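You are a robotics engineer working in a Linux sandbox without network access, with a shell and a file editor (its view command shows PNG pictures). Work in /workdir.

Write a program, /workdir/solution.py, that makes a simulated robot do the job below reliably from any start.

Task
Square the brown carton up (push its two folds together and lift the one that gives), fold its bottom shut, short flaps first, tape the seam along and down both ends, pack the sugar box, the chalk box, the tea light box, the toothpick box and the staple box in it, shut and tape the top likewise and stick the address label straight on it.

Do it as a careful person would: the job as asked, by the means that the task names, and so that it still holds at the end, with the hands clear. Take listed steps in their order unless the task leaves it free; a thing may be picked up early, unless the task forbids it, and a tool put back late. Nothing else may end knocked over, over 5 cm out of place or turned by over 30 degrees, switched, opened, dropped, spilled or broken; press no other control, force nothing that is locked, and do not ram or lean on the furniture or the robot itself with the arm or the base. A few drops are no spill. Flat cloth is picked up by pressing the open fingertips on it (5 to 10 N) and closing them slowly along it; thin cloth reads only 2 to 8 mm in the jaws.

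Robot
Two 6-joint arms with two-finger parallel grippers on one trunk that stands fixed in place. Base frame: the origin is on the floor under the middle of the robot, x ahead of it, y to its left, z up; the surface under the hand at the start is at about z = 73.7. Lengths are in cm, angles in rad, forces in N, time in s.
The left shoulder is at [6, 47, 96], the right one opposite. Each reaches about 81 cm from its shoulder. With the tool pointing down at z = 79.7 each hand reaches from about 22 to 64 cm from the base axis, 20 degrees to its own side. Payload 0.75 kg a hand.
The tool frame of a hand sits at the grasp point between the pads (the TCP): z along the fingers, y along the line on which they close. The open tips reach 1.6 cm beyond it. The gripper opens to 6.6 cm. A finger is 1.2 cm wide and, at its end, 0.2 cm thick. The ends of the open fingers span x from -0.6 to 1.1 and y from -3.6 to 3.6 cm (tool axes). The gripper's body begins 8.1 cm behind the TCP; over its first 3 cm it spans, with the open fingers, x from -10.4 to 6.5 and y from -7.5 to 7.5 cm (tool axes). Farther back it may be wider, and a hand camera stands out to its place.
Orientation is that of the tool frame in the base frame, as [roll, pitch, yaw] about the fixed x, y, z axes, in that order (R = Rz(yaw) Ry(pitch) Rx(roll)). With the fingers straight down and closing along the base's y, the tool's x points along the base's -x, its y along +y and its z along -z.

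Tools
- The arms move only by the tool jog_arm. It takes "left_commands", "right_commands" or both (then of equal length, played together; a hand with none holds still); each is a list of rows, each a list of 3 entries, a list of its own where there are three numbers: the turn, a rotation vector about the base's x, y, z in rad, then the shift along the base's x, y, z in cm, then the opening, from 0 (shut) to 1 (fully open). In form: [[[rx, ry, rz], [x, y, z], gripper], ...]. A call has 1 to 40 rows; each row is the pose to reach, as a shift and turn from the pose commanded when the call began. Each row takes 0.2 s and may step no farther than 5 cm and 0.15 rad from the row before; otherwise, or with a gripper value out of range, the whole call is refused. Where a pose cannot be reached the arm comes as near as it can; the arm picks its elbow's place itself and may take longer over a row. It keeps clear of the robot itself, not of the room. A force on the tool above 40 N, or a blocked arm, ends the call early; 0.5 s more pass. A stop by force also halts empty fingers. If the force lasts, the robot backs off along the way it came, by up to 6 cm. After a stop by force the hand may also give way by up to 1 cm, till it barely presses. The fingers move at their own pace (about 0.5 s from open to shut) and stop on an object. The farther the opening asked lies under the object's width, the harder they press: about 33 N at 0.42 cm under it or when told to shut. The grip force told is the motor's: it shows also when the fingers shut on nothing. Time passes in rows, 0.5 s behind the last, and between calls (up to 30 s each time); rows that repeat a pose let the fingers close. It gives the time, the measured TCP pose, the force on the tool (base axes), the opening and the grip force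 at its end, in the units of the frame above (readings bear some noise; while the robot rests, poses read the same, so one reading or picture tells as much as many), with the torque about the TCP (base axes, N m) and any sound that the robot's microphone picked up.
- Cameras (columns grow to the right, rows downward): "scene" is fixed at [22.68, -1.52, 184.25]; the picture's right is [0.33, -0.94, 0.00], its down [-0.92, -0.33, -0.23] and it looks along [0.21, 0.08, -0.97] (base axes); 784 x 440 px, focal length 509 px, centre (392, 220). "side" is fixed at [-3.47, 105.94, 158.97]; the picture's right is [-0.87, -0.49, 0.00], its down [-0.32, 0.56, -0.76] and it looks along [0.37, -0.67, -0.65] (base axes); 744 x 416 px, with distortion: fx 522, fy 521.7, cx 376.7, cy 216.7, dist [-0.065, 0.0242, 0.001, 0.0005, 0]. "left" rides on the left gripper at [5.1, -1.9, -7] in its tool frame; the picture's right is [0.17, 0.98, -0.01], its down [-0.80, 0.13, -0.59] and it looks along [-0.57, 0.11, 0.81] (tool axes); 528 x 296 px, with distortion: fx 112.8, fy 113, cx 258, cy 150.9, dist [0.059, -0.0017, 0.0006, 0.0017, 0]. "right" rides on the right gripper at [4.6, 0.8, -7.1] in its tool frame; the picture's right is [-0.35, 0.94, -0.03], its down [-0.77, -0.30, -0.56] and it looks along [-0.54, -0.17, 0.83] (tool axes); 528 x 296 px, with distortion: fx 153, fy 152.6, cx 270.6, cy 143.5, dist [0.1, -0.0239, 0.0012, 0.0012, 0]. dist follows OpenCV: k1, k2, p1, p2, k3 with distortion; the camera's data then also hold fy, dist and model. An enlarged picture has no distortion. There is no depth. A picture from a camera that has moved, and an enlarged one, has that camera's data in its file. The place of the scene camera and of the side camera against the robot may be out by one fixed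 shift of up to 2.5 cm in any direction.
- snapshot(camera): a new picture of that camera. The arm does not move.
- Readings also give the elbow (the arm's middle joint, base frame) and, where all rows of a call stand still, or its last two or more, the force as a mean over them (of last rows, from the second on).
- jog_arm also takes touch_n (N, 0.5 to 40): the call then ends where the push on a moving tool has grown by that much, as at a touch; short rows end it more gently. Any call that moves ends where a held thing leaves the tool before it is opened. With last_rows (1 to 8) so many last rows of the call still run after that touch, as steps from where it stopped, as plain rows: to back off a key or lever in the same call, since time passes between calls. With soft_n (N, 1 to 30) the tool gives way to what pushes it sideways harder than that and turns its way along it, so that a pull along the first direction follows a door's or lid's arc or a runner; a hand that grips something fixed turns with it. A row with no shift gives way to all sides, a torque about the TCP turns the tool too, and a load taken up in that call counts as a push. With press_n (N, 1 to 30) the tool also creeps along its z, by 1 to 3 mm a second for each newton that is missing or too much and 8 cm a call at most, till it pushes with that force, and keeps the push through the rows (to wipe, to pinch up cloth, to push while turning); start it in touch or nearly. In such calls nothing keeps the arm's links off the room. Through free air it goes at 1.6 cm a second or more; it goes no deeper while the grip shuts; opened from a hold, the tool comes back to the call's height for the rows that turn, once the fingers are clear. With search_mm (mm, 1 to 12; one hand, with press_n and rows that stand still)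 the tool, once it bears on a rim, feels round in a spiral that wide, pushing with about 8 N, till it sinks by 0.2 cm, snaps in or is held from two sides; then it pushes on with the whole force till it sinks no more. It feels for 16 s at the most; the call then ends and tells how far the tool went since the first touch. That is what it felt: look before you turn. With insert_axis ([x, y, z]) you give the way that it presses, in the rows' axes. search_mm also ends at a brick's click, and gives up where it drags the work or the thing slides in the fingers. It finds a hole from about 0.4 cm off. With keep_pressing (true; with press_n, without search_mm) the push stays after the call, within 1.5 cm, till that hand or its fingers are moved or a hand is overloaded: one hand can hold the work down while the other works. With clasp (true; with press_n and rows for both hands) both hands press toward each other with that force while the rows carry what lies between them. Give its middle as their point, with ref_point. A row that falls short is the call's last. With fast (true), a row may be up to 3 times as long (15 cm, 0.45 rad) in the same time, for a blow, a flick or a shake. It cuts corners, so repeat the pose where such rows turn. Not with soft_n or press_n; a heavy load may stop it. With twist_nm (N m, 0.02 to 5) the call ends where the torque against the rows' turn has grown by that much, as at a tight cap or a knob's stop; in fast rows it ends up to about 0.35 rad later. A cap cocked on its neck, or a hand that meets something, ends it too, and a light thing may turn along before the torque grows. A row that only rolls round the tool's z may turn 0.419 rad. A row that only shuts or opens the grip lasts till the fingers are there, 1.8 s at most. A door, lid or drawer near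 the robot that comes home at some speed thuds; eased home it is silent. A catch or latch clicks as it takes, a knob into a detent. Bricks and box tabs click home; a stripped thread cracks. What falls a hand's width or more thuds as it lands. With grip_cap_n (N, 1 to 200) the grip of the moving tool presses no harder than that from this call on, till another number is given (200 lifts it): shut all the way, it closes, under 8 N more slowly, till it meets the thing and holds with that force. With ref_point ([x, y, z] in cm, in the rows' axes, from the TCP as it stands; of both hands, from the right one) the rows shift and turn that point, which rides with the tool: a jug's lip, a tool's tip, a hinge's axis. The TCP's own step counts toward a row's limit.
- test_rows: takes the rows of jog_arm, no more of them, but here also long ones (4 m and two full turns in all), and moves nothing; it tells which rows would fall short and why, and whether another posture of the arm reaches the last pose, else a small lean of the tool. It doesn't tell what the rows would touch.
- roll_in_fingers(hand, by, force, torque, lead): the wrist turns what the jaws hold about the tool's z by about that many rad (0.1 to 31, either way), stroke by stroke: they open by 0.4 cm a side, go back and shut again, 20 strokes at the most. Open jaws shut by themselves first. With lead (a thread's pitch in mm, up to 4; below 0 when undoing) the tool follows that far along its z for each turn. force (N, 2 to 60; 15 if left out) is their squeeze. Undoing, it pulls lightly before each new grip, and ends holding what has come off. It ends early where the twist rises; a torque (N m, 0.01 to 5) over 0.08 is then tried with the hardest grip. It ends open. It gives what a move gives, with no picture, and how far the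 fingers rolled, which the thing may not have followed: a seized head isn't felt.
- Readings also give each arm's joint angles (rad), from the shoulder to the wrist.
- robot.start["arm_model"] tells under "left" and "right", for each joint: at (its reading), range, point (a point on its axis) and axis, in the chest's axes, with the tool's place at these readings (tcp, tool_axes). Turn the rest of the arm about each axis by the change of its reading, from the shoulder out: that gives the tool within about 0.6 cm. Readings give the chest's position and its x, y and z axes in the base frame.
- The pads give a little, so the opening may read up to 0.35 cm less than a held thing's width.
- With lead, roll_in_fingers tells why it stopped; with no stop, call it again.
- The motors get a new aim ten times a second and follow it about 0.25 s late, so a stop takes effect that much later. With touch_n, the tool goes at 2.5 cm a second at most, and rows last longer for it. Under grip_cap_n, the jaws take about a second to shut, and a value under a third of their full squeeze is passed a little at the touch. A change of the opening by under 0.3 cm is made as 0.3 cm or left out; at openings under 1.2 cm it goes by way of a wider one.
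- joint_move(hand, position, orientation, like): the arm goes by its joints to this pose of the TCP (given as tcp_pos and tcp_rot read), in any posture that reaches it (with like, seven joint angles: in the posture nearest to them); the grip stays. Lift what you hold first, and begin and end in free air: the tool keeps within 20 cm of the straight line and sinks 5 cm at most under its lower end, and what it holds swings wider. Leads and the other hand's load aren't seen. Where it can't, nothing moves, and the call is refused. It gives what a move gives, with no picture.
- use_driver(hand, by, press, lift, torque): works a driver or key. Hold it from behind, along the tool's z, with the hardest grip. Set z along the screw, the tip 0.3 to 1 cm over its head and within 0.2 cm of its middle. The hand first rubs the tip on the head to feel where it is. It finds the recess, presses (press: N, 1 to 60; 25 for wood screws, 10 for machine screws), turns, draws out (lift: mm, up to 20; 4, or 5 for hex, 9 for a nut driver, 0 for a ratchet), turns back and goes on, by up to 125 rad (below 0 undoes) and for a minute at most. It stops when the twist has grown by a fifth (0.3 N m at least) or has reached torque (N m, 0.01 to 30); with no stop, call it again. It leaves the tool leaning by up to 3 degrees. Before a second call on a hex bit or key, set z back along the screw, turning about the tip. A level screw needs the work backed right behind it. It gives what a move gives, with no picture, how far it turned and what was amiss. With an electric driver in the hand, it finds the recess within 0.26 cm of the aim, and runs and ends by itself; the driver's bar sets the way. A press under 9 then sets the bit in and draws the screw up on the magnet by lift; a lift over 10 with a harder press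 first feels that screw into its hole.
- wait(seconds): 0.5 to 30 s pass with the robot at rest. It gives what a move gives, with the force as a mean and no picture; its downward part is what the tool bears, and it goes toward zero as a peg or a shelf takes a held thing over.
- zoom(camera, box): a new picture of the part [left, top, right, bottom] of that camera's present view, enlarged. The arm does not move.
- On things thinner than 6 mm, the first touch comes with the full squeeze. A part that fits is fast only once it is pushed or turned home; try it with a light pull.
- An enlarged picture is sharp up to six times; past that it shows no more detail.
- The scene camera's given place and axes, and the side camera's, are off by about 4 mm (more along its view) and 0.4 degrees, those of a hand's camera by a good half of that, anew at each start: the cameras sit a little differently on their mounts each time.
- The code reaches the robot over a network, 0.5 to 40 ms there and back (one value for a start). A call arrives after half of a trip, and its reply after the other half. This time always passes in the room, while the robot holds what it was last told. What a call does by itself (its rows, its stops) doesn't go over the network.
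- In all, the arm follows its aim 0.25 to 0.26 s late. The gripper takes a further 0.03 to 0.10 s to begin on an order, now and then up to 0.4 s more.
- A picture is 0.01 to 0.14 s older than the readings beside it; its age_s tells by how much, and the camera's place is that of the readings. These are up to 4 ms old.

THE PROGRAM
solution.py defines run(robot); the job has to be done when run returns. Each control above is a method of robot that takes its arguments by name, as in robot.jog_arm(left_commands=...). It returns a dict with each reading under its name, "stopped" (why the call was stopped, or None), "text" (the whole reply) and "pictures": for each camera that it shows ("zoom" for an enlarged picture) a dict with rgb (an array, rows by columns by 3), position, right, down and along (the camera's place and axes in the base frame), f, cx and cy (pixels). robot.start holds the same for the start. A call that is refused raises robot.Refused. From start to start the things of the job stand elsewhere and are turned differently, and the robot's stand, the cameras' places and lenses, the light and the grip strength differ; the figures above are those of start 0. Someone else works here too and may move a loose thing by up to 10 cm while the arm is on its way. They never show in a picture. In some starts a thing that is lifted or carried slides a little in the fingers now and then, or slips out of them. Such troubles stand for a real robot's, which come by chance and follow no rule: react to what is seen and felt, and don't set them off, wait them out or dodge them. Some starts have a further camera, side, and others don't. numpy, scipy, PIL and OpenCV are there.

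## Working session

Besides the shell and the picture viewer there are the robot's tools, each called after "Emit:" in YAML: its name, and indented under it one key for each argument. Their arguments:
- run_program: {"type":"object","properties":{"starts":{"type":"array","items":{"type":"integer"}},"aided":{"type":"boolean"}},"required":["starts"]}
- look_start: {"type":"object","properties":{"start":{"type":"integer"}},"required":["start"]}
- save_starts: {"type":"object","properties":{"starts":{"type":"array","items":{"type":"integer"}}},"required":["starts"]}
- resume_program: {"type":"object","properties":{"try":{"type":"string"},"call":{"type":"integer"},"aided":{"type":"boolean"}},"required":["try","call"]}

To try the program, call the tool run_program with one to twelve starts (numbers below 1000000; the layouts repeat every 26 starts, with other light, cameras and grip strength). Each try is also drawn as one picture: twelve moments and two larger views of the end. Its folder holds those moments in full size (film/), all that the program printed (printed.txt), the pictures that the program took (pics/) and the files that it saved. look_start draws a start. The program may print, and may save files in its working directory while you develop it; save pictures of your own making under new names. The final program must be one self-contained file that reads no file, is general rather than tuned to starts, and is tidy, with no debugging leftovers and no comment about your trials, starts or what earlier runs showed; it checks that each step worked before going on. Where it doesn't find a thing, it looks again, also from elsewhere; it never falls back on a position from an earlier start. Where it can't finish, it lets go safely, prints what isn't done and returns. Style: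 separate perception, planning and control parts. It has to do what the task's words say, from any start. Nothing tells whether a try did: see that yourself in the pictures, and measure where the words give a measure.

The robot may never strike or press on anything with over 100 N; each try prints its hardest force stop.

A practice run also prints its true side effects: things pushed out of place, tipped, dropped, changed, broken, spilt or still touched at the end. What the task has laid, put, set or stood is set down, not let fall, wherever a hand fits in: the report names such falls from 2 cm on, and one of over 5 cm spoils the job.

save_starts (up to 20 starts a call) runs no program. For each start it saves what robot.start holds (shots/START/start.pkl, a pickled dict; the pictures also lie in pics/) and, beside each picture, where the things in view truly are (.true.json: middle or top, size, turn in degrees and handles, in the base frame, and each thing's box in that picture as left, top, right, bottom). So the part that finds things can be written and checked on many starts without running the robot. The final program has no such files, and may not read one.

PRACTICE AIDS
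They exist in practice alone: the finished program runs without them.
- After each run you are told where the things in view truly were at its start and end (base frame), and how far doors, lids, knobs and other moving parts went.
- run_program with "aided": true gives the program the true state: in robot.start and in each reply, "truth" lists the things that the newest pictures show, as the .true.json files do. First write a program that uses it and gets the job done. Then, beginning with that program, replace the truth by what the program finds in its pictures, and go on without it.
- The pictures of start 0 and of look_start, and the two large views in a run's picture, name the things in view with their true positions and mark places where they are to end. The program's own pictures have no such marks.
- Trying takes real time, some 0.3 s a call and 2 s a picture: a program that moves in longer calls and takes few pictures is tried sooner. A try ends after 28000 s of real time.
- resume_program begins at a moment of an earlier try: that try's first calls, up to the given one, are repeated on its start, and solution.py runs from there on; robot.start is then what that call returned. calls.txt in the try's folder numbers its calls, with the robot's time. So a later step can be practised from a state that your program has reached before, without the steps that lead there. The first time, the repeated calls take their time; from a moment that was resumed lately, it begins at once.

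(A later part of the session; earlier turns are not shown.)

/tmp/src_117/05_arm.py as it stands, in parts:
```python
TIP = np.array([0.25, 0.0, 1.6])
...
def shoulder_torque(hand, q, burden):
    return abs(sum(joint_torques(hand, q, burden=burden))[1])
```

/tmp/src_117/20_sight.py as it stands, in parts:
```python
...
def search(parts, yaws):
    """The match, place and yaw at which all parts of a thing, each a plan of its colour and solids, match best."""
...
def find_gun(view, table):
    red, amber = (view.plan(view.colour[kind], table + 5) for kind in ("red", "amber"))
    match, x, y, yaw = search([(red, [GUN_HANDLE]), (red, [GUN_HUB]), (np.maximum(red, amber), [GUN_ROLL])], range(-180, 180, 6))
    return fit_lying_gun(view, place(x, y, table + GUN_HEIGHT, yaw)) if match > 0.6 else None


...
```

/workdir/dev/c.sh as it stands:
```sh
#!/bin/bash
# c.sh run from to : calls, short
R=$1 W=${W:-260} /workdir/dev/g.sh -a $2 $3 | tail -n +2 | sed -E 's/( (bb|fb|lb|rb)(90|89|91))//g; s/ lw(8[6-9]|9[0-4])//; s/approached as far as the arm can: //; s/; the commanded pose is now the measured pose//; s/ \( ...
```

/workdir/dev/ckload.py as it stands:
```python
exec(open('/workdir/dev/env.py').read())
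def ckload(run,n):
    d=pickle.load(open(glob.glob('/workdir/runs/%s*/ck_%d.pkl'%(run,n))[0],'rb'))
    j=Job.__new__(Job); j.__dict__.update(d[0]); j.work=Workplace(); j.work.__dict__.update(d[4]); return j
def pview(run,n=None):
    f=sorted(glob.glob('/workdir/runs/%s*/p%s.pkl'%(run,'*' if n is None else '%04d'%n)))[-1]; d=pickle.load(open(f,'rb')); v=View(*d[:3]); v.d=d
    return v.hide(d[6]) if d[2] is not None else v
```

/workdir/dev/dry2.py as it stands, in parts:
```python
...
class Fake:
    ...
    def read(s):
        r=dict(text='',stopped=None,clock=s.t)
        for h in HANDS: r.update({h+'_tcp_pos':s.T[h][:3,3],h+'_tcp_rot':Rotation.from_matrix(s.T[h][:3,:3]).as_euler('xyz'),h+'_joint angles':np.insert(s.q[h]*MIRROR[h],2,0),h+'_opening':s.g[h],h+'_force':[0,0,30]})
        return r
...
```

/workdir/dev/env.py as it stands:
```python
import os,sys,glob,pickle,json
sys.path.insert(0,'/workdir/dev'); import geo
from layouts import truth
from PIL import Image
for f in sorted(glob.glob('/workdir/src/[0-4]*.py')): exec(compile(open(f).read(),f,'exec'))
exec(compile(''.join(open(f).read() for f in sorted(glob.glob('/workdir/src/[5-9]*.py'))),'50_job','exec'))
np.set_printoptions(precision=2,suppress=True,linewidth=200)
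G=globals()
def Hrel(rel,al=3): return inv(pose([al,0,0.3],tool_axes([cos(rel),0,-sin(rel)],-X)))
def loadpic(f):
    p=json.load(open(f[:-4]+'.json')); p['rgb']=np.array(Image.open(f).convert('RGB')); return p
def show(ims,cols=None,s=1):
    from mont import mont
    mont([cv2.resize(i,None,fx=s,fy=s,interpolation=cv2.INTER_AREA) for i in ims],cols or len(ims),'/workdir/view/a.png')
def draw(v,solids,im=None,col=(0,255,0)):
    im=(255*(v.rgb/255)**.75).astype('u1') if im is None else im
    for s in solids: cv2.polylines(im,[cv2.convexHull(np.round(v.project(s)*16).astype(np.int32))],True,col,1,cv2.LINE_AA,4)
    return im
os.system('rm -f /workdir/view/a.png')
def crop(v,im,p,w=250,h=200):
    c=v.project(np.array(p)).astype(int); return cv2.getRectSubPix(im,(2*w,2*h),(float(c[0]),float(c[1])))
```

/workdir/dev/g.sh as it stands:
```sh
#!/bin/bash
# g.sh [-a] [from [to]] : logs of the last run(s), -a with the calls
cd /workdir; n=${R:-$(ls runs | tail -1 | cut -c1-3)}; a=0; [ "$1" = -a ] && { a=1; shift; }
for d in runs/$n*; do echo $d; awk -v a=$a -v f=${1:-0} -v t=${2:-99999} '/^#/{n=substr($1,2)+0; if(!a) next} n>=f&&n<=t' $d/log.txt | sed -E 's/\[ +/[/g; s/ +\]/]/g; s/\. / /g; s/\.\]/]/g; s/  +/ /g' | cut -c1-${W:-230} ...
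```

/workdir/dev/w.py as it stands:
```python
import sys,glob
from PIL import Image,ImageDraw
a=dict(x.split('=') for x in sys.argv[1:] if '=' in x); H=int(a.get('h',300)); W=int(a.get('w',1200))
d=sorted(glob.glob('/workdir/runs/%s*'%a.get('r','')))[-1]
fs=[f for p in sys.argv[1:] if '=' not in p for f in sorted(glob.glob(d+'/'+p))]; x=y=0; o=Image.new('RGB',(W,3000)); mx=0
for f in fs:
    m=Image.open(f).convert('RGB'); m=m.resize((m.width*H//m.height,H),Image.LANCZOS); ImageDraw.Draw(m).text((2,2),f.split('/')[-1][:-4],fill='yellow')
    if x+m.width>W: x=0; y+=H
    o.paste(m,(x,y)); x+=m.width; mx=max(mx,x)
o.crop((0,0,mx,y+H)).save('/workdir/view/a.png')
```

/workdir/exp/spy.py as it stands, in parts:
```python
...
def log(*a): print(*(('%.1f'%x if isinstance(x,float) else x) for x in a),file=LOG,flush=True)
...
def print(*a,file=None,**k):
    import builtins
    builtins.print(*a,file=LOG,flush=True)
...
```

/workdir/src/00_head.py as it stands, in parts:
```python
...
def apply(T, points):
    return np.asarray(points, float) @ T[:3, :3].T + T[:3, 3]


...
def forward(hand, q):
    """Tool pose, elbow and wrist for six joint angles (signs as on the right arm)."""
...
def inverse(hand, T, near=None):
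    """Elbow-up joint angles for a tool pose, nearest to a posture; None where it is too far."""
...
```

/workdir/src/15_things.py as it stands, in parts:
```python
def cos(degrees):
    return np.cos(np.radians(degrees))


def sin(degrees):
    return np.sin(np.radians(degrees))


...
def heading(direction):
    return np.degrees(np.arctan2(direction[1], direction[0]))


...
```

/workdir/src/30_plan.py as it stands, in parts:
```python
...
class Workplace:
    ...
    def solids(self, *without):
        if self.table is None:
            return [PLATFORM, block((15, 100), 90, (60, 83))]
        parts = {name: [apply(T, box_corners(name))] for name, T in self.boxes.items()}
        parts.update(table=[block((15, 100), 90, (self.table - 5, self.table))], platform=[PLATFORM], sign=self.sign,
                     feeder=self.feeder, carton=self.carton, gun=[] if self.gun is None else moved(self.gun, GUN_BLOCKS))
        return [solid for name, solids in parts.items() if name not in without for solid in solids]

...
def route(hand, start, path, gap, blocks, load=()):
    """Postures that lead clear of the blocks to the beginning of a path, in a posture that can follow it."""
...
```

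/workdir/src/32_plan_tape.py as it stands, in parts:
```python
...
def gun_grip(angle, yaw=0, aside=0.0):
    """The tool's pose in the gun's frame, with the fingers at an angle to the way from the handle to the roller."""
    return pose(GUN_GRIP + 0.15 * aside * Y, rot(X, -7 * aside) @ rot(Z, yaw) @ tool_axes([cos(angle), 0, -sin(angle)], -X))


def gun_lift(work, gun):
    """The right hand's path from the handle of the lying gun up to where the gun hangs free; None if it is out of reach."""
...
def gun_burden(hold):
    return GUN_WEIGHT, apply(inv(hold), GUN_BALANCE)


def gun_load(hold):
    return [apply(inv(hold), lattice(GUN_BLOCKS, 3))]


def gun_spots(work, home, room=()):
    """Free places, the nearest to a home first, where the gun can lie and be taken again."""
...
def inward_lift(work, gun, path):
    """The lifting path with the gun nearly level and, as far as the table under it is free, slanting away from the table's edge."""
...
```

```bash
cd /workdir && dev/c.sh 124_start14 488 512 | cut -c1-260; cat src/05_arm.py; sed -n 1,175p src/30_plan.py
```

```text
#488 r [32.4 -2.2 94.2] e [-.2 0 .3] F [-2 -3 0] o 6.6 | bt-58 lt74 rt75 C[42 5.7 78.5] -43 90
#489 l [31.9 13.9 91.9] e [0 .3 -.1] F [-2 2 3] o 5.0 r [32.5 -2.1 89.9] e [-.2 .1 0] F [0 0 1] o 6.6 | bt-58 lt74 rt75 C[42 5.7 78.5] -43 90
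#490 l [35.5 11 89.5] e [0 .1 0] F [-2 3 2] o 5.0 | bt-58 lt74 rt75 C[42 5.7 78.5] -43 90
#491 l [35.4 10.9 89.3] e [-.1 0 -.1] F [-1 3 2] o .3 | bt-58 lt74 rt75 C[42 5.6 78.5] -43 90
#492 r [32.5 -2 82.2] e [-.2 .2 .3] F [-4 -4 2] o 6.6 | bt-58 lt91 rt96 C[42 5.7 78.5] -42 90
#493 l [32.9 8 88.1] e [.2 .1 .2] F [1 2 4] o .4 | bt-58 ft38 lt92 rt96 C[42 5.7 78.5] -42 90
#494 l [31.9 6.9 86.3] e [.1 .1 .3] F [0 1 2] o .5 r [32.5 -2.2 92] e [-.1 0 .1] F [5 6 0] o 6.6 | bt-58 ft60 lt86 rt89 C[42.1 5.7 78.5] -42 90
#495 l [31.5 6.6 85] e [0 -0 .2] F [0 2 3] o .5 | bt-58 ft73 lt88 rt89 C[42 5.8 78.6] -42 90
#496 r [21.3 -5.9 91.2] e [-.2 -.1 -.2] F [-1 -2 1] o 6.6 | bt-58 ft74 lt88 C[42 5.8 78.6] -42 90
#497 r [21.5 -5.8 86.4] e [0 -.1 .1] F [0 0 3] o 6.6 | bt-64 ft74 lt88 C[42 5.8 78.6] -42 90
#498 l [31.8 6.9 84.8] e [.3 .3 0] F [4 5 2] o .5 r [25.8 -1 89.2] e [-.1 0 .5] F [-4 -7 5] o 6.6 | bt-21 ft75 lt88 C[42.3 5.8 78.5] -44 90
 !498 left hand out of reach, row 8 (row 8: the arm would meet the robot's body; short by .3 cm and .017 rad) [-1.32, .54, 2.27, 2.3, 1.08, 1.62] [1.07, .29, 1.79, .41, .6, 2.36]
#499 | bt-23 ft75 lt88 C[42.3 5.8 78.6] -44 90
#500 | bt-23 ft76 lt88 C[42.3 5.9 78.5] -43 90
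Trying again: an arm fell short of its pose.
#501 l [31.8 6.9 84.7] e [0 -0 0] F [0 0 0] o .5 r [25.6 -1.2 89.1] e [0 -0 0] F [0 0 0] o 6.6 | bt-24 ft76 lt88 C[42.3 5.9 78.5] -43 90
#502 l [31.9 6.9 85] e [.1 0 .2] F [-2 2 2] o 2.5 | bt-24 ft66 lt87 C[42.3 5.9 78.5] -44 90
#503 l [31.7 6.9 91.7] e [-.1 0 -.1] F [1 -4 -4] o 2.5 | bt-24 ft43 lt84 rt88 C[42.3 5.9 78.5] -44 90
#504 r [25.6 -1.2 89.1] e [0 -0 0] F [0 0 1] o 6.6 | bt-24 ft43 lt84 rt88 C[42.3 5.9 78.5] -44 90
#505 r [25.8 -3.4 95.6] e [.1 0 0] F [1 0 -3] o 6.6 | bt-40 ft43 lt84 rt88 C[42.4 5.9 78.5] -44 90
#506 l [25.5 75 100.8] e [15.5 -1 -5.2] F [0 0 -4] o 2.5 r [9.9 -76.2 106.6] e [-.1 -.2 .6] F [0 -2 1] o 6.6 | C[42.4 5.9 78.5] -44 90
#507 l [10 76.1 105.9] e [0 .1 -.1] F [1 0 -3] o 2.5 r [9.9 -76.2 106.6] e [-.1 -.2 .6] F [1 -3 0] o 6.6 | C[42.4 5.9 78.5] -44 90
#509 l [25.3 10.2 89.9] e [0 -.4 .3] F [0 0 2] o .0 r [45.4 -8.2 92.8] e [0 .4 .1] F [-5 -4 0] o .0 | bt-40 ft43 lt84 rt88 C[42.4 5.9 78.5] -44 90
#510 l [28.3 7.6 81.9] e [-.1 .1 .1] F [-3 6 1] o .0 r [45.3 -8.5 88.1] e [0 .1 -.1] F [1 1 2] o .0 | bt-40 ft43 lt84 rt88 C[42.4 5.8 78.5] -44 90
#511 l [28.4 7.5 81.8] e [0 0 0] F [-1 4 0] o .0 r [41.4 -5.3 87.9] e [-2 1.5 -.7] F [6 5 -2] o .0 | bt-40 ft43 lt84 rt88 C[42.5 5.8 78.5] -44 90
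#512 l [28.4 7.5 81.8] e [0 0 0] F [-3 4 0] o .0 r [39.9 -3.8 87.5] e [-1.7 1.2 -.1] F [1 1 2] o .0 | bt-40 ft42 lt84 rt88 C[42.5 5.8 78.5] -44 90


TIP = np.array([0.25, 0.0, 1.6])
FULL_OPENING = 6.6
JOINT_STIFFNESS = np.array([72.0, 360.0, 400.0, 100.0, 150.0, 60.0])  # N m / rad
JOINT_SAG = np.array([0.0, 2.75, 1.9, 10.0, 2.5, 15.0]) * 1e-3  # rad / N m of the arm's own weight
JOINT_DRAG = np.array([2.5, 1.5, 2.0, 2.5, 3.0, 2.0]) * 1e-3  # rad
JOINT_DRAG_UNDER_LOAD = np.array([0.0, 1.6, 1.6, 0.0, 0.0, 0.0]) * 1e-3  # rad / N m


def at(point, R, held=TIP):
    """Tool pose that puts a point of the tool, by default the fingertips, at a place."""
    return pose(np.asarray(point, float) - R @ held, R)


def joint_torques(hand, q, push=0 * Z, contact=TIP, burden=(0.0, TIP)):
    """The torques with which the joints bear the arm itself, and a burden and a push."""
    T, elbow, wrist = forward(hand, q)
    shoulder, forearm = SHOULDER[hand], rz(q[0]) @ ry(q[1] + q[2] - np.pi / 2)
    axes = np.array([Z, forearm[:, 1], forearm[:, 1], forearm[:, 0], (forearm @ rx(q[3]))[:, 1], T[:3, 2]])
    pivots = np.array([shoulder, shoulder, elbow, wrist, wrist, wrist])

    def torques(point, force, last=5):
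        return np.sum(np.cross(point - pivots, force) * axes, axis=1) / 100 * (np.arange(6) <= last)

    own = (torques((shoulder + elbow) / 2, 7.8 * Z, 1) + torques((elbow + wrist) / 2, 6.9 * Z, 2)
           + torques(apply(T, [-1, 0, -12]), 9.8 * Z))
    return own, torques(apply(T, contact), push) + torques(apply(T, burden[1]), burden[0] * Z)


def shoulder_torque(hand, q, burden):
    return abs(sum(joint_torques(hand, q, burden=burden))[1])


DOWN = tool_axes(-Z, X)
TUCKED = np.array([-0.35, 1.7])  # shoulder and elbow with the hand held high and near
LIFTING_TORQUE, HOLDING_TORQUE, SINKING_TORQUE = 10.5, 11.0, 11.3  # N m at the shoulder


class Workplace:
    """What is known of the things on the table."""

    def __init__(self):
        self.table, self.top, self.sign, self.feeder, self.carton = None, None, [], [], []
        self.boxes, self.gun, self.label = {}, None, None

    def solids(self, *without):
        if self.table is None:
            return [PLATFORM, block((15, 100), 90, (60, 83))]
        parts = {name: [apply(T, box_corners(name))] for name, T in self.boxes.items()}
        parts.update(table=[block((15, 100), 90, (self.table - 5, self.table))], platform=[PLATFORM], sign=self.sign,
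                     feeder=self.feeder, carton=self.carton, gun=[] if self.gun is None else moved(self.gun, GUN_BLOCKS))
        return [solid for name, solids in parts.items() if name not in without for solid in solids]

    def bears(self, solids):
        return not (outline_mask(solids) > self.top).any()


def lattice(solids, spacing=1.8):
    """Points that fill six-sided solids."""
    points = []
    for solid in solids:
        grid = solid.reshape(2, 2, 2, 3)
        for axis in range(3):
            a, b = np.moveaxis(grid, axis, 0)
            grid = np.linspace(a, b, int(np.linalg.norm(b - a, axis=-1).max() / spacing) + 2, axis=axis)
        points.append(grid.reshape(-1, 3))
    return np.vstack(points)


def distance(points, blocks):
    """The least distance from points to blocks, below zero inside of them."""
    least = np.inf
    for corners in blocks:
        edges = corners[[4, 2, 1]] - corners[0]
        out = np.abs((points - corners.mean(axis=0)) @ unit(edges).T) - np.linalg.norm(edges, axis=1) / 2
        least = min(least, np.min(np.linalg.norm(np.maximum(out, 0), axis=1) + np.minimum(out.max(axis=1), 0)))
    return least


@lru_cache(maxsize=None)
def hand_points(gap):
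    return lattice(hand_solids(gap))


def clearance(poses, gap, blocks, load=()):
    points = np.vstack([hand_points(gap), *load])
    return distance(np.vstack([apply(T, points) for T in poses]), blocks)


def off_platform(T, gap, pivot):
    """A pose tilted about a point of the tool, if need be, till the hand is clear of the robot's platform."""
    tilted = (at(apply(T, pivot), rot(Y, angle) @ T[:3, :3], pivot) for angle in range(13))
    return next((T for T in tilted if clearance([T], gap, [PLATFORM]) > 0.4), T)


def reachable(hand, poses, burden=(0.0, TIP), margin=0.08, torque=LIFTING_TORQUE):
    return best_margin(hand, poses) > margin and all(shoulder_torque(hand, inverse(hand, T), burden) < torque for T in poses)


def handy(hand, T):
    """Whether a pose is well within reach."""
    return reachable(hand, [T]) and inverse(hand, T)[2] > 0.6


def first(options, missing):
    for option in options:
        return option
    raise Halt(missing)


def joint_steps(hand, corners):
    """Postures, a row's step apart, along straight lines through the joints' space."""
    steps, legs = [corners[0]], []
    for a, b in zip(corners, corners[1:]):
        if a[4] * b[4] < 0:  # the other joints rest while the wrist passes through straight
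            straight, bend = a + (b - a) * a[4] / (a[4] - b[4]), 0.15 * np.sign(a[4]) * np.eye(6)[4]
            legs += [(a, straight + bend), (straight + bend, straight - bend)]
            a = straight - bend
        legs.append((a, b))
    for a, b in legs:
        eighths = [forward(hand, q)[0] for q in np.linspace(a, b, 9)]
        rows = max(np.abs(b - a).max() / 0.16, 8 * max(travel_time(A, B, 20, 32) for A, B in zip(eighths, eighths[1:])) / 0.2)
        steps += list(np.linspace(a, b, int(np.ceil(rows)) + 1)[1:])
    return steps


def route(hand, start, path, gap, blocks, load=()):
    """Postures that lead clear of the blocks to the beginning of a path, in a posture that can follow it."""
    if best_margin(hand, path) == -np.inf:
        raise Halt(f"the {hand} hand cannot reach {path[-1][:3, 3].round()}")
    goal = max(postures(hand, path[0]), key=lambda q: joint_margins(hand, path, q).clip(max=0.15).sum() + 0.01 * (q[4] * start[4] > 0))
    ways = []
    for tuck in (0, 0.12, 0.25, 0.5, 1):
        steps = joint_steps(hand, [start, *(np.r_[q[0], q[1:3] + tuck * (TUCKED - q[1:3]), q[3:]] for q in (start, goal)), goal])
        poses = [forward(hand, q)[0] for q in steps]
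        rooms = [clearance([T], gap, blocks, load) for T in poses]
        needs = [min(4, *(rooms[end] - 0.3 + 0.25 * apart(T, poses[end]) for end in (0, -1))) for T in poses]
        ways.append((min(np.subtract(rooms, needs)), steps))
        if ways[-1][0] >= 0:
            break
    return max(ways, key=lambda way: way[0])[1]


def way_out(hand, T, gap, blocks):
    """A short path back along the fingers and up into free air."""
    paths = [[backed(T, back), raised(backed(T, back), up)] for up, back in product((2, 7, 12, 17), (5, 2, 0))]
    paths = [path for path in paths if best_margin(hand, path) > -0.03 and clearance(path, gap, [PLATFORM]) > 0]
    return max(paths, key=lambda path: min(2, clearance(path[1:], gap, blocks)), default=[T])


def parked(hand):
    return at([10, SIDE[hand] * 76, 106], tool_axes(-Z, SIDE[hand] * Y))


def viewpoints(hand, target, blocks, count=8):
    """Poses, as unlike one another as may be, from which a hand's camera sees a target."""
    options = []
    for bearing, tilt, span, roll in product(range(0, 360, 45), (22, 48), (17, 28), range(0, 360, 45)):
        R = rot(Z, bearing) @ rot(Y, tilt) @ DOWN @ rot(Z, roll)
        T = pose(target - span * R[:, 2], R @ rot(Y, 12))
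        q = inverse(hand, T)
        if q is not None and joint_margins(hand, [T], q).min() > 0.25 and np.abs(q[3:]).max() < 2 and clearance([T], FULL_OPENING, blocks) > 6:
            options.append((q * [3, 2, 2, 1, 1.5, 0.5], T))
    chosen = [first(options, f"the {hand} hand has no view of the carton")]
    while len(chosen) < count:
        chosen.append(max(options, key=lambda option: min(np.linalg.norm(option[0] - q) for q, _ in chosen)))
    return [T for _, T in sorted(chosen, key=lambda option: option[0][5])]


def backed(T, by):
    return T @ pose(-by * Z)


def raised(T, by):
    return pose(by * Z) @ T


def box_grip(name, along, depth, pitch, roll=0):
    """The tool's pose in a box's frame, holding it across its width."""
    height = BOXES[name][0][2]
    tips = max(height - depth, 0.55 + 3.3 * abs(sin(roll)) + 0.85 * abs(sin(pitch)))
    return at([along, 0, tips - height / 2], rot(X, roll) @ rot(Y, -pitch) @ DOWN)


def box_grasps(work, name, box, pitches=(0, 15, -15, 30, -30, 42, 52), along=0.0):
    """The ways, best first, in which the left hand can take a box: the tool's pose, and that in the held box's frame."""
    _, width, height = BOXES[name][0]
    for roll, pitch, depth in product((0, 7, -7, 14, -14), pitches, (2.1, 1.4)):
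        if (3.3 + width / 2) * abs(sin(roll)) < height - 1.3:
            poses = [box @ place(0, 0, 0, flip) @ box_grip(name, along, depth, pitch, roll) for flip in (0, 180)]
            for T in sorted(poses, key=lambda T: T[:3, 0] @ (T[:3, 3] - SHOULDER["left"])):
                path = [backed(T, 6), T, raised(T, 5)]
                if reachable("left", path) and clearance(path[:2], FULL_OPENING, work.solids(name)) > 0.3:
                    yield T, box_grip(name, along, depth, pitch)


def needed_room(flat):
    """Where the carton and the hands on it need the table free."""
    return [apply(flat, block((-6, 6), (17, 29.5), (0, 10))), apply(pose(flat[2, 3] * Z), block((18, 55), (-20, 17), (0, 10)))]


def free_spot(work, name, hold, room):
    """The nearest place out of the way where a held box can be set down and later be taken from straight above."""
    box, corners, others = work.boxes[name], box_corners(name), work.solids(name, "table")
    finger_room = [apply(T, block(2.5, 5.2, 2)) for other, T in work.boxes.items() if other != name]
    spots = sorted(product(range(27, 62, 2), range(21, 70, 2)), key=lambda spot: np.linalg.norm(spot - box[:2, 3]))
```

```bash
cd /workdir; grep -h "out of reach" runs/11[5-9]*/log.txt runs/12*/log.txt | sed -E 's/ \[.*//' | cut -c1-230 | sort -u | head -40; sed -n 175,345p src/30_plan.py
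```

```text
  !180  right hand out of reach, approached as far as the arm can: row 1 (row 1: joint 6 at its end (1 is at the shoulder); short by 0.4 cm and 0.035 rad)
  !498  left hand out of reach, approached as far as the arm can: row 8 (row 8: the arm would meet the robot's body; short by 0.3 cm and 0.017 rad)
  !519  right hand out of reach, approached as far as the arm can: row 11 (row 11: the arm can't take that pose from this posture; short by 1.5 cm and 0.07 rad)
  !527  right hand out of reach, approached as far as the arm can: row 5 (row 5: the arm would meet the robot's body; short by 0.8 cm and 0.017 rad)
  !550  right hand out of reach, approached as far as the arm can: row 11 (row 11: the arm can't take that pose from this posture; short by 1.4 cm and 0.07 rad)
  !574  right hand out of reach, approached as far as the arm can: row 3 (row 3: the arm would meet the robot's body; short by 0.4 cm and 0.0 rad)
  !578  right hand out of reach, approached as far as the arm can: row 1 (row 1: the arm would meet the robot's body; short by 0.3 cm and 0.0 rad)
  !583  right hand out of reach, approached as far as the arm can: row 3 (row 3: the arm would meet the robot's body; short by 1.1 cm and 0.07 rad)
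  !586  right hand out of reach, approached as far as the arm can: row 4 (row 4: the arm can't take that pose from this posture; short by 1.5 cm and 0.07 rad)
  !587  right hand out of reach, approached as far as the arm can: row 2 (row 2: the arm would meet the robot's body; short by 1.7 cm and 0.087 rad)
  !590  right hand out of reach, approached as far as the arm can: row 13 (row 13: joint 6 at its end (1 is at the shoulder); short by 0.3 cm and 0.052 rad)
  !594  right hand out of reach, approached as far as the arm can: row 4 (row 4: the arm can't take that pose from this posture; short by 0.6 cm and 0.035 rad)
  !630  right hand out of reach, approached as far as the arm can: row 12 (row 12: the arm can't take that pose from this posture; short by 1.8 cm and 0.087 rad)
  !705  right hand out of reach, approached as far as the arm can: row 4 (row 4: the arm can't take that pose from this posture; short by 1.2 cm and 0.07 rad)
    spots = sorted(product(range(27, 62, 2), range(21, 70, 2)), key=lambda spot: np.linalg.norm(spot - box[:2, 3]))
    points = lattice([corners])
    for (reach, spacing), (x, y), turn in product(((52, 3), (52, 1.2), (60, 1.2)), spots, (0, 30, -30, 60, -60, 90, -90)):
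        outward = np.array([x, y]) - SHOULDER["left"][:2]
        spot = place(x, y, box[2, 3], heading(outward) + turn)
        if np.linalg.norm(outward) < reach and np.hypot(x - BENCH[0], y - BENCH[1]) > 24 \
                and all(distance(apply(spot, points), solids) > gap for solids, gap in ((room, 1), (others, spacing), (finger_room, 0))) \
                and work.bears([apply(spot, corners + 1.5 * np.sign(corners))]) \
                and reachable("left", [spot @ hold, backed(spot @ hold, 6)]) and clearance([spot @ hold], FULL_OPENING, others) > 1:
            return spot
    raise Halt(f"there is no free place for the {name}")


def hooking(pitch):
    """A slanting hand with its fingertips just behind and below an edge."""
    return at([0.9 * np.tan(np.radians(pitch + 16)) + 0.3, 0, -0.9], rot(Y, -pitch) @ DOWN, [1.1, 0, 1.6])


def raking(work, name):
    """A path on which the left fingers reach over a box that lies too far off and draw it nearer."""
    box, (length, width, height) = work.boxes[name], BOXES[name][0]
    outward = heading(box[:3, 3] - SHOULDER["left"])
    sides = sorted(range(0, 360, 90), key=lambda side: abs(wrap(heading(box[:3, 0]) + side - outward)))[:2]
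    for margin, side, pitch in product((0.03, 0.0, -0.06), sides, range(20, 60, 5)):
        edge = box @ place(0, 0, height / 2, side) @ pose((width if side % 180 else length) / 2 * X)
        nearer = -unit(edge[:3, 0] + 0.5 * rot(Z, outward) @ X)
        path = [pose(far * nearer + up * Z) @ edge @ hooking(pitch - 1.3 * far) for far, up in ((0, 4), (0, 0), (3, 0), (6, 0), (9, 0), (8, 6))]
        if reachable("left", path, margin=margin, torque=SINKING_TORQUE) and clearance(path[:2], 3.0, work.solids(name, "table")) > 0.3:
            return path
    raise Halt(f"the {name} is out of reach")


FOLD_FINGER = {"left": TIP, "right": TIP - 3.3 * Y}
FOLD_GAP = {"left": 0.0, "right": FULL_OPENING}


def fold_arc(flat, angle):
    """How far the upper wall has come when the carton is open by an angle."""
    return 2 * HALF_WIDTH * ((1 - cos(angle)) * flat[:3, 1] + sin(angle) * Z)


def centring(flat):
    """The shift that brings the opened carton between the arms."""
    return -np.clip(flat[1, 3] + 7, 0, 12) * flat[:3, 1]


def on_fold(hand, flat, start, angle):
    """The pose of a hand that began at start on its fold, with the carton opened by an angle."""
    late = np.clip((angle - 30) / 60, 0, 1)
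    by = min(late, 0.25) * Z if hand == "left" else fold_arc(flat, angle) - 0.52 * Z
    turn = rot(flat[:3, 0], -SIDE[hand] * 16 * min(1, 1.5 * late))
    return at(apply(start, FOLD_FINGER[hand]) + by + late * centring(flat), turn @ start[:3, :3], FOLD_FINGER[hand])


def on_upper_wall(flat):
    """The left hand on the middle of the square carton's upper wall."""
    poses = (flat @ at([0, 8.3, 2 * (HALF_WIDTH + BOARD)], rot(X, -35) @ rot(Y, -pitch) @ DOWN) for pitch in range(0, 51, 5))
    return first((T for T in poses if handy("left", raised(T, 2))), "the opened carton is out of reach")


def beside_fold(hand, flat):
    """The pose of a hand with its fingertip on the table at its fold of the flat carton."""
    lean = -27 if hand == "left" else 15
    poses = (flat @ at(SIDE[hand] * 17.3 * Y, rot(X, lean) @ rot(Y, -pitch) @ DOWN, FOLD_FINGER[hand]) for pitch in sorted(range(-20, 51, 5), key=abs))
    return first((T for T in poses if all(handy(hand, on_fold(hand, flat, T, angle)) for angle in (2, 45, 90))),
                 f"the carton's {hand} fold is out of reach")


def swung(hand, T, by, held=TIP):
    """A pose turned about the arm's first joint alone, which keeps its height, till a point of the tool has gone so far that way."""
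    angle = by @ by / (np.cross(Z, apply(T, held) - SHOULDER[hand]) @ by)
    return pose(SHOULDER[hand], rz(angle)) @ pose(-SHOULDER[hand]) @ T


def off_fold(hand, flat, start):
    """The pose from which a hand comes to its fold: by a swing of the arm, unless the fold lies along that."""
    away = SIDE[hand] * 1.6 * flat[:3, 1]
    swing = swung(hand, start, away, FOLD_FINGER[hand])
    return swing if apart(swing, start) < 4 else pose(away) @ start


def strongest_push(left, right):
    """The force between two fingertips at which a soft first joint gives so far that the robot would take the arm to be blocked."""
    levers = np.cross(Z, [left - SHOULDER["left"], right - SHOULDER["right"]])
    give = np.minimum(0.118, 6.9 / np.linalg.norm(levers, axis=1))
    return np.min(100 * JOINT_STIFFNESS[0] * give / np.abs(levers @ unit(left - right)))


def fold_starts(flat, gun, room=0.5):
    """Both hands' poses at places on the folds where they can push hard and keep clear of the tape gun; None if it is in the way."""
    places = sorted(product((0, -1.6, 1.6, -3.1, 3.1), repeat=2), key=lambda along: abs(along[0] - along[1]) + abs(sum(along)) / 4)
    forces = [strongest_push(*apply(flat, [[left, 17.8, 0], [right, -17.8, 0]])) for left, right in places]
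    for (left, right), force in zip(places, forces):
        if force > min(18, max(forces) - 0.5):
            start = beside_fold("right", flat @ pose(right * X))
            path = [raised(off_fold("right", flat, start), up) for up in (0, 3, 6)] + [start, raised(start, 3)]
            if clearance(path, FULL_OPENING, moved(gun, GUN_BLOCKS)) > room:
                return {"left": beside_fold("left", flat @ pose(left * X)), "right": start}
    return None


BENCH = (36.8, 1.0, 45.0)  # x, y and yaw at which both hands can work on the upright carton


def lying(ground, foot=0.0, turned=0, up=0.0):
    """The carton's frame over its place on the table, as it is turned from lying on a long wall to standing."""
    return ground @ pose(((HALF_WIDTH + BOARD) * cos(turned) + foot * sin(turned) + up) * Z, rot(Y, turned - 90))


def flap_grip(hand, pitch, splay=0.0, along=3.0):
    """A hand holding its short flap, in the carton's frame."""
    s = SIDE[hand]
    return pose([0, s * HALF_LENGTH, SHORT_HINGE], rot(X, -s * splay)) @ at([along, s * BOARD / 2, 4.8], rot(Y, pitch) @ DOWN)


def upending(hand, tube, middle, foot):
    """A hand's path to its short flap of the lying carton, and on till the carton stands over the middle place."""
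    for splay in (0, 8, 15, 22):
        turning = [lying(blend(tube, middle, share), foot, 90 * share, 2) @ flap_grip(hand, 38, splay + (15 - splay) * share)
                   for share in np.linspace(0, 1, 7)]
        grip = raised(turning[0], -2)
        approach = [raised(backed(grip, 6), 3), backed(grip, 6), grip]
        if reachable(hand, approach + turning, margin=0.05):
            return approach, turning + [raised(turning[-1], -1.5)]
    raise Halt(f"the lying carton is out of the {hand} hand's reach")


def short_flap_push(hand, angle):
    s, radius = SIDE[hand], np.interp(angle, [25, 70], [5.4, 5.0])
    R = rot(Y, np.interp(angle, [40, 100], [-18, 0])) @ rot(X, -s * np.interp(angle, [0, 40, 90, 135], [12, 20, 20, 6]))
    return at(apply(pose([0, s * HALF_LENGTH, SHORT_HINGE], rot(X, s * angle)), [0, s * BOARD, radius]),
              R @ tool_axes(-Z, [cos(35), s * sin(35), 0]))


def spanning(x, up):
    """The open right hand with a fingertip on each short flap."""
    return at([x, 0.95, 3.3 + up], rot(Y, np.interp(up, [3, 8], [0, -15])) @ rot(X, 16) @ DOWN)


def far_flap_grip(tilt, angle, back=0.0, up=0.0):
    """The left hand holding the far long flap by its end. As the flap comes down, a tilt keeps the wrist over the platform."""
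    corner = pose([BOARD / 2, 7.8, 5.8], rot(Z, np.interp(angle, [0, 30, 75], [6, 0, -tilt * (1 + back / 4)])))
    return pose([HALF_WIDTH, 0, LONG_HINGE + up], rot(Y, -angle)) @ corner @ at(back * Y, tool_axes([0, -cos(15), -sin(15)], -Z))


def near_flap_push(angle):
    lean, radius = np.interp(angle, [-70, -18, 10, 65], [42, 18, 18, 35]), np.interp(angle, [-76, -56], [9.5, 5.6])
    R = rot(Z, -45) @ tool_axes([0, sin(lean), -cos(lean)], -Z)
    return at(apply(pose([-HALF_WIDTH, 8.5, LONG_HINGE], rot(Y, angle)), [-BOARD / 2, 0, radius]), R, [-0.6, -3.3 * np.sign(R[0, 1]), 1.6])


def pivoting(hand, ground, x, z, out, pitch=14, lean=30):
    """A shut hand with its fingertips at an end wall of the carton, which stands over a place on the table."""
    s = SIDE[hand]
    return ground @ at([x, s * (HALF_LENGTH + BOARD + 0.2 + out), z], rot(Y, -pitch) @ rot(X, -s * lean) @ DOWN)


def bench_room(table):
    """Where the carton is turned over."""
    return [block((18, 55), (-17, 17), (table, table + 10))]


def sliding(work, hand, carton, goal, heights=(-1, 2.5)):
    """A hand's path down to its end wall, in eight steps along with the carton to the goal, and up again."""
    def path(z, pitch, lean):
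        steps = [(0, 11, 4), (0, z, 2), *((share, z, -0.4) for share in np.linspace(0, 1, 9)), (1, z, 2), (1, 11, 4)]
        return [pivoting(hand, blend(carton, goal, share), 0, z, out, pitch, lean) for share, z, out in steps]

    paths = (path(z, pitch, lean) for z, lean, pitch in product(heights, (38, 28, 18), (10, 0, 20, 30, -15, 40, 50)))
    return first((path for path in paths if reachable(hand, path) and clearance(path, 0.0, work.solids("carton")) > 1
                  and clearance(path[:2], 0.0, work.carton) > 1), f"the {hand} hand cannot get at the carton's end")
```

```bash
cd /workdir && python3 - <<'E'
import glob,re,numpy as np
for f in sorted(glob.glob('runs/12[34]_*/log.txt')):
    L=open(f).read().split('\n'); k=0
    for i,l in enumerate(L):
        if re.fullmatch(r'[-rR_]+',l):
            if k%4==1:
                rows=[x for x in L[:i] if x.startswith('#')][-len(l)-1:]
                o=[]
                for r in rows[:-2]:
                    e=np.array(re.search(r'e \[(.*?)\]',r).group(1).split(),float); F=np.array(re.search(r'F \[(.*?)\]',r).group(1).split(),float)
                    yaw=np.radians(float(re.search(r'C\[.*?\] (-?\d+)',r).group(1))+90); y=np.array([-np.sin(yaw),np.cos(yaw),0])
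                    o.append('%.1f/%.1f(%d,%d)'%(e@y,e[2],F@y,F[2]))
                print(f[5:-8],l,*o)
            k+=1
E
```

```text
123_start11 -rRRR -0.1/-0.4(0,-2) 0.0/-0.7(-1,1) 0.0/-0.1(0,4) -0.6/0.3(-2,5)
123_start11 r-RRR -0.1/-0.4(0,-1) -0.1/-0.6(0,1) -0.1/-0.0(0,4) -0.6/0.2(-2,7)
123_start4 r-RRR 0.2/-0.2(0,-2) 0.1/-0.4(0,4) 0.1/-0.0(0,7) -0.6/0.4(-2,7)
123_start4 r-RRR -0.2/-0.5(0,-1) -0.2/-0.4(-1,4) -0.3/0.0(0,6) -0.6/0.2(0,7)
123_start5 -r-RRR 0.0/-0.6(0,-8) -0.1/-0.8(0,-3) 0.1/-0.4(0,3) 0.1/0.0(0,5) -0.5/0.3(0,5)
123_start5 -r-RRR 0.1/-0.7(0,-9) 0.1/-0.6(1,-3) 0.1/-0.6(0,4) 0.1/-0.1(0,5) -0.6/0.2(0,7)
123_start6 r-RRR -0.1/-0.3(0,-1) 0.1/-0.5(0,3) 0.1/-0.1(0,5) -0.4/0.3(-1,6)
123_start6 -rRRR 0.1/-0.1(0,-2) 0.1/-0.7(0,0) 0.1/-0.1(0,4) -0.6/0.2(0,4)
123_start7 -rRRR -0.1/-0.1(0,-2) -0.1/-0.6(0,1) -0.1/-0.1(0,4) -0.6/0.3(0,4)
123_start7 --rRRR -0.1/-0.6(0,-8) -0.1/-0.6(0,-3) -0.1/-0.3(0,2) -0.1/-0.0(0,4) -0.6/0.3(-2,8)
123_start9 r-RRR 0.0/-0.6(0,-1) 0.0/-0.6(0,1) 0.0/-0.1(0,4) -0.4/0.1(-1,7)
123_start9 -rRRR -0.1/-0.3(0,-7) 0.0/-0.5(0,-2) -0.1/-0.3(0,5) -0.6/0.0(-2,5)Traceback (most recent call last):
  File "<stdin>", line 11, in <module>
AttributeError: 'NoneType' object has no attribute 'group'
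```

```bash
cd /workdir && dev/c.sh 124_start10 653 700 | cut -c1-150 | grep -v "^ *$" | awk 'NR>=1' | sed 's/|.*//' | tr '\n' ';'; python3 dev/w.py r=124_start10 h=420 w=1400 'v*end.png'
```

```text
#661 r [65.2 -40.6 85] e [-.3 -7 2.6] F [-9 -1 0] o 4.8 ;#662 r [65.8 -33.4 82.6] e [.3 .2 .2] F [-9 -2 0] o 4.8 ;#663 r [65.8 -33.4 82.2] e [.2 .2 -.1] F [5 0 1] o 4.8 ;#664 r [65.4 -33.5 81.8] e [-.1 .1 -.6] F [3 1 0] o 4.8 ;#665 r [65.2 -33.5 81.8] e [-.3 0 -.6] F [-1 1 -2] o 4.8 ;#666 r [66.7 -33.1 76.1] e [-.2 -.3 .6] F [-9 -2 2] o 4.8 ;#667 r [66.7 -32.9 76] e [-.1 -.1 .5] F [-2 0 1] o 2.3 ;#668 r [66.6 -32.6 76.1] e [0 -.7 .5] F [6 0 0] o 2.3 ;#669 r [66.5 -32.4 75.9] e [-.1 -.6 .3] F [10 2 -1] o 4.8 ;#670 r [65 -32.7 83.1] e [-.2 -.4 .7] F [11 2 -2] o 4.8 ;#671 r [11.4 -76.7 105.9] e [1.4 -.7 -.1] F [1 -5 2] o 4.8 ;#672 r [10.1 -75.9 106] e [.1 .1 0] F [1 -4 1] o 4.8 ;#677 r [63.6 -33.7 83.6] e [.2 -2.6 .9] F [-6 -3 1] o 4.8 ;#678 r [63.4 -30.7 82.8] e [0 .4 .1] F [-5 -2 2] o 4.8 ;#679 r [63.7 -30.8 82.9] e [.3 .2 .1] F [3 2 1] o 4.8 ;#680 r [63.5 -31 82.6] e [.2 .1 -.1] F [3 2 0] o 4.8 ;#681 r [63.3 -31.1 82.4] e [-.1 0 -.4] F [2 0 0] o 4.8 ;#683 r [65.7 -33 77.5] e [-.3 -.5 .2] F [-7 -2 2] o 4.8 ;#684 r [66.5 -33.3 76] e [-.3 -.4 .2] F [-7 -1 2] o 4.8 ;#685 r [66.8 -33.1 76.1] e [-.1 -.1 .3] F [0 0 0] o 2.3 ;#686 r [66.6 -33.2 101.5] e [-.3 -.3 -.4] F [-11 -5 -8] o 2.2 ;#687 r [63.6 -27.3 95.3] e [7.2 -6.5 -6.5] F [-6 -4 -6] o 2.2 ; !687 stopped in row 5 (right hand): the force on the tool passed its limit at 44 N (the reading;#688 ;Trying again: stopped in row 5 (right hand): the force on the tool passed its limit at 44 N (the readings are from after the stop).;#689 l [9.9 75.9 106] e [-.1 -.1 0] F [0 1 2] o 5.0 r [63.3 -27.5 94.4] e [-.1 0 -.1] F [3 2 -3] o 2.2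 ;#690 l [9.9 75.9 106] e [-.1 -.1 0] F [0 0 -1] o 6.6 ;#691 r [61.5 -26.4 100.7] e [-.1 0 -.3] F [-11 -6 -7] o 2.2 ;#692 r [56.2 -29 90.8] e [-.2 0 -.4] F [1 1 -2] o 2.2 ;#693 r [43.5 -31.3 115] e [0 -0 -.7] F [5 3 -4] o 2.2 ;#694 r [42.3 -31.9 106.5] e [0 -0 -.1] F [-4 -2 -7] o 2.2 ;#695 r [56.4 -20.6 101.6] e [-.1 .2 -.3] F [-7 -5 -6] o 2.2 ;#696 r [56.2 -20.8 87.4] e [-.3 0 -.4] F [1 1 -3] o 2.2 ;#697 r [56 -20.7 76.4] e [.1 .1 .4] F [-8 -4 5] o 2.2 ;#698 r [56.2 -20.7 76.3] e [.2 .1 .4] F [-1 0 2] o 4.8 ;#699 r [54.6 -20.7 84] e [0 -0 .2] F [6 3 -1] o 4.8 ;#700 r [17.6 -77.4 105.4] e [7.6 -1.4 -.6] F [1 -4 3] o 4.8 ;
```

View /workdir/view/a.png

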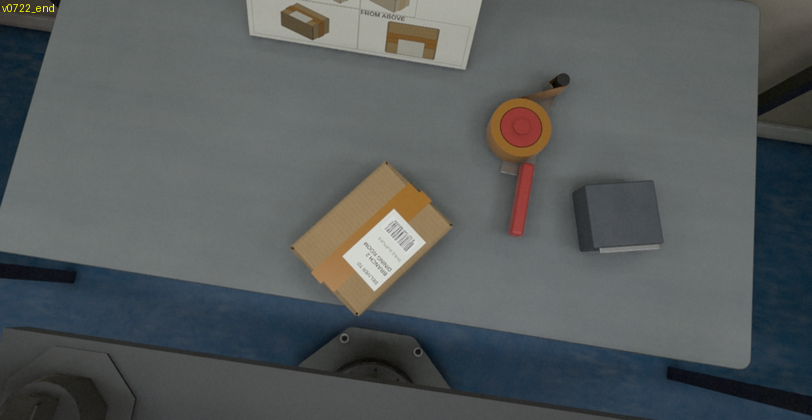

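```bash
cd /workdir && grep -n "^68[67]\b" runs/124_start10/calls.txt | cut -c1-600; cat src/00_head.py; cat > /tmp/t.py <<'E'
exec(open('/workdir/dev/ckload.py').read())
j=ckload('124_start10',652); w=j.work
import glob
v=pview('124_start10',676); w.gun=find_gun(v,w.table); print(w.gun[:3,3],heading(w.gun[:3,0]))
p=gun_lift(w,w.gun); p2=inward_lift(w,w.gun,p); g=w.gun; w.gun=None
spot=next(gun_spots(w,j.gun_home)); path=gun_lift(w,spot)[::-1]
q=inverse('right',p2[-1]); print(q)
for q in route('right',q,path,0,w.solids(),gun_load(gun_grip(25))): print(q,apply(forward('right',q)[0],TIP),shoulder_torque('right',q,gun_burden(gun_grip(25))))
E
python3 /tmp/t.py
```

```text
686:686 1547.0 s jog_arm
687:687 1549.0 s jog_arm
from contextlib import suppress
from functools import lru_cache, partial
from itertools import cycle, islice, product

import cv2
import numpy as np
from scipy import ndimage, optimize
from scipy.spatial.transform import Rotation

X, Y, Z = np.eye(3)
HANDS = ("left", "right")
SIDE = {"left": 1, "right": -1}


class Halt(Exception):
    """A step has failed."""


def both(each):
    return {hand: each(hand) for hand in HANDS}


def unit(v):
    v = np.asarray(v, float)
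    return v / np.linalg.norm(v, axis=-1, keepdims=True)


def rot(axis, degrees):
    return Rotation.from_rotvec(unit(axis) * np.radians(degrees)).as_matrix()


def rotvec(R):
    return Rotation.from_matrix(R[:3, :3]).as_rotvec()


def pose(p=(0, 0, 0), R=np.eye(3)):
    T = np.eye(4)
    T[:3, :3], T[:3, 3] = R, p
    return T


def nudged(x, y, z, *degrees):
    return pose([x, y, z], Rotation.from_rotvec(np.radians(degrees)).as_matrix())


def inv(T):
    return pose(-T[:3, :3].T @ T[:3, 3], T[:3, :3].T)


def apply(T, points):
    return np.asarray(points, float) @ T[:3, :3].T + T[:3, 3]


def blend(A, B, s):
    turn = Rotation.from_rotvec(s * rotvec(B[:3, :3] @ A[:3, :3].T)).as_matrix()
    return pose(A[:3, 3] + s * (B[:3, 3] - A[:3, 3]), turn @ A[:3, :3])


def travel_time(A, B, speed, turn):
    return max(np.linalg.norm(B[:3, 3] - A[:3, 3]) / speed, np.degrees(np.linalg.norm(rotvec(B[:3, :3] @ A[:3, :3].T))) / turn)


def apart(A, B):
    return np.linalg.norm(A[:3, 3] - B[:3, 3])


def tool_axes(fingers, bracket):
    """Tool orientation from the way the fingers point and the side on which the camera bracket stands out."""
    z = unit(fingers)
    x = -unit(np.asarray(bracket, float) - z * np.dot(z, bracket))
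    return np.column_stack([x, np.cross(z, x), z])


SHOULDER = {"left": np.array([6.0, 47.0, 96.0]), "right": np.array([6.0, -47.0, 96.0])}
MIRROR = {"left": np.array([-1, 1, 1, -1, 1, -1]), "right": np.ones(6)}
UPPER_ARM, FOREARM, HAND_LENGTH = np.array([5.955, 0.0, 30.0]), 30.0, 19.97
JOINT_LOW = np.array([-3.054, -1.815, 0.035, -3.054, -1.832, -3.054])
JOINT_HIGH = np.array([3.054, 1.221, 3.106, 3.054, 2.199, 3.054])
FLANGE = np.array([[0.0, 0, 1], [0, 1, 0], [-1, 0, 0]])


def rx(a):
    return np.array([[1, 0, 0], [0, np.cos(a), -np.sin(a)], [0, np.sin(a), np.cos(a)]])


def ry(a):
    return np.array([[np.cos(a), 0, np.sin(a)], [0, 1, 0], [-np.sin(a), 0, np.cos(a)]])


def rz(a):
    return np.array([[np.cos(a), -np.sin(a), 0], [np.sin(a), np.cos(a), 0], [0, 0, 1]])


def forward(hand, q):
    """Tool pose, elbow and wrist for six joint angles (signs as on the right arm)."""
    elbow = SHOULDER[hand] + rz(q[0]) @ ry(q[1]) @ UPPER_ARM
    R = rz(q[0]) @ ry(q[1] + q[2] - np.pi / 2)
    wrist = elbow + R[:, 0] * FOREARM
    R = R @ rx(q[3]) @ ry(q[4]) @ rx(q[5])
    return pose(wrist + R[:, 0] * HAND_LENGTH, R @ FLANGE), elbow, wrist


def inverse(hand, T, near=None):
    """Elbow-up joint angles for a tool pose, nearest to a posture; None where it is too far."""
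    d = T[:3, 3] - T[:3, 2] * HAND_LENGTH - SHOULDER[hand]
    span, upper = np.linalg.norm(d), np.linalg.norm(UPPER_ARM)
    if not 5 < span < upper + FOREARM:
        return None
    rise = np.arctan2(d[2], np.hypot(d[0], d[1]))
    at_shoulder = np.arccos((upper ** 2 + span ** 2 - FOREARM ** 2) / (2 * upper * span))
    at_wrist = np.arccos((FOREARM ** 2 + span ** 2 - upper ** 2) / (2 * FOREARM * span))
    q0, q1 = np.arctan2(d[1], d[0]), np.arctan2(UPPER_ARM[2], UPPER_ARM[0]) - rise - at_shoulder
    pitch = at_wrist - rise
    W = (rz(q0) @ ry(pitch)).T @ T[:3, :3] @ FLANGE.T
    q3, q4, q5 = np.arctan2(W[1, 0], -W[2, 0]), np.arccos(np.clip(W[0, 0], -1, 1)), np.arctan2(W[0, 1], W[0, 2])
    q = np.array([q0, q1, pitch - q1 + np.pi / 2, q3, q4, q5])
    if near is None:
        return q
    both = np.array([q, q * [1, 1, 1, 1, -1, 1] + [0, 0, 0, np.pi, 0, np.pi]])
    both = near + (both - near + np.pi) % (2 * np.pi) - np.pi
    return both[np.argmin(np.abs(both - near).sum(axis=1))]


def joint_margins(hand, poses, q):
    """The least room, in rad, that each joint keeps from its limits and from a straight elbow or wrist along a path."""
    least = np.full(6, np.inf)
    for T in poses:
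        options = postures(hand, T)
        if not options:
            return -np.full(6, np.inf)
        q = q + (options[int(q[4] < 0)] - q + np.pi) % (2 * np.pi) - np.pi
        bends = [np.inf, np.inf, q[2] - 0.35, np.inf, min(abs(q[4]) - 0.1, 3 * abs(q[4]) - 0.45), np.inf]
        least = np.min([least, q - JOINT_LOW, JOINT_HIGH - q, bends], axis=0)
    return least


def postures(hand, T):
    """The joint angles that give a tool pose, with the wrist bent either way."""
    q = inverse(hand, T)
    return [] if q is None else [q, (q * [1, 1, 1, 1, -1, 1] + [0, 0, 0, np.pi, 0, np.pi] + np.pi) % (2 * np.pi) - np.pi]


def best_margin(hand, poses):
    return max((joint_margins(hand, poses, q).min() for q in postures(hand, poses[0])), default=-np.inf)
[ 61.89 -31.27  77.47] -15.860838584979476
[ 0.36  0.8   0.5  -0.39  1.48 -2.33]
[ 0.36  0.8   0.5  -0.39  1.48 -2.33] [ 66.92 -32.92 101.8 ] 11.330387309930568
[ 0.41  0.73  0.64 -0.38  1.41 -2.34] [ 65.49 -30.06 102.08] 11.102392864571076
[ 0.46  0.65  0.77 -0.37  1.35 -2.35] [ 63.7  -27.39 102.22] 10.826309204865048
[ 0.5   0.58  0.9  -0.36  1.28 -2.37] [ 61.58 -24.94 102.22] 10.50385579534111
[ 0.55  0.5   1.03 -0.35  1.22 -2.38] [ 59.16 -22.74 102.08] 10.136988965833176
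[ 0.6   0.43  1.16 -0.35  1.15 -2.39] [ 56.46 -20.82 101.8 ] 9.727890421366682
```

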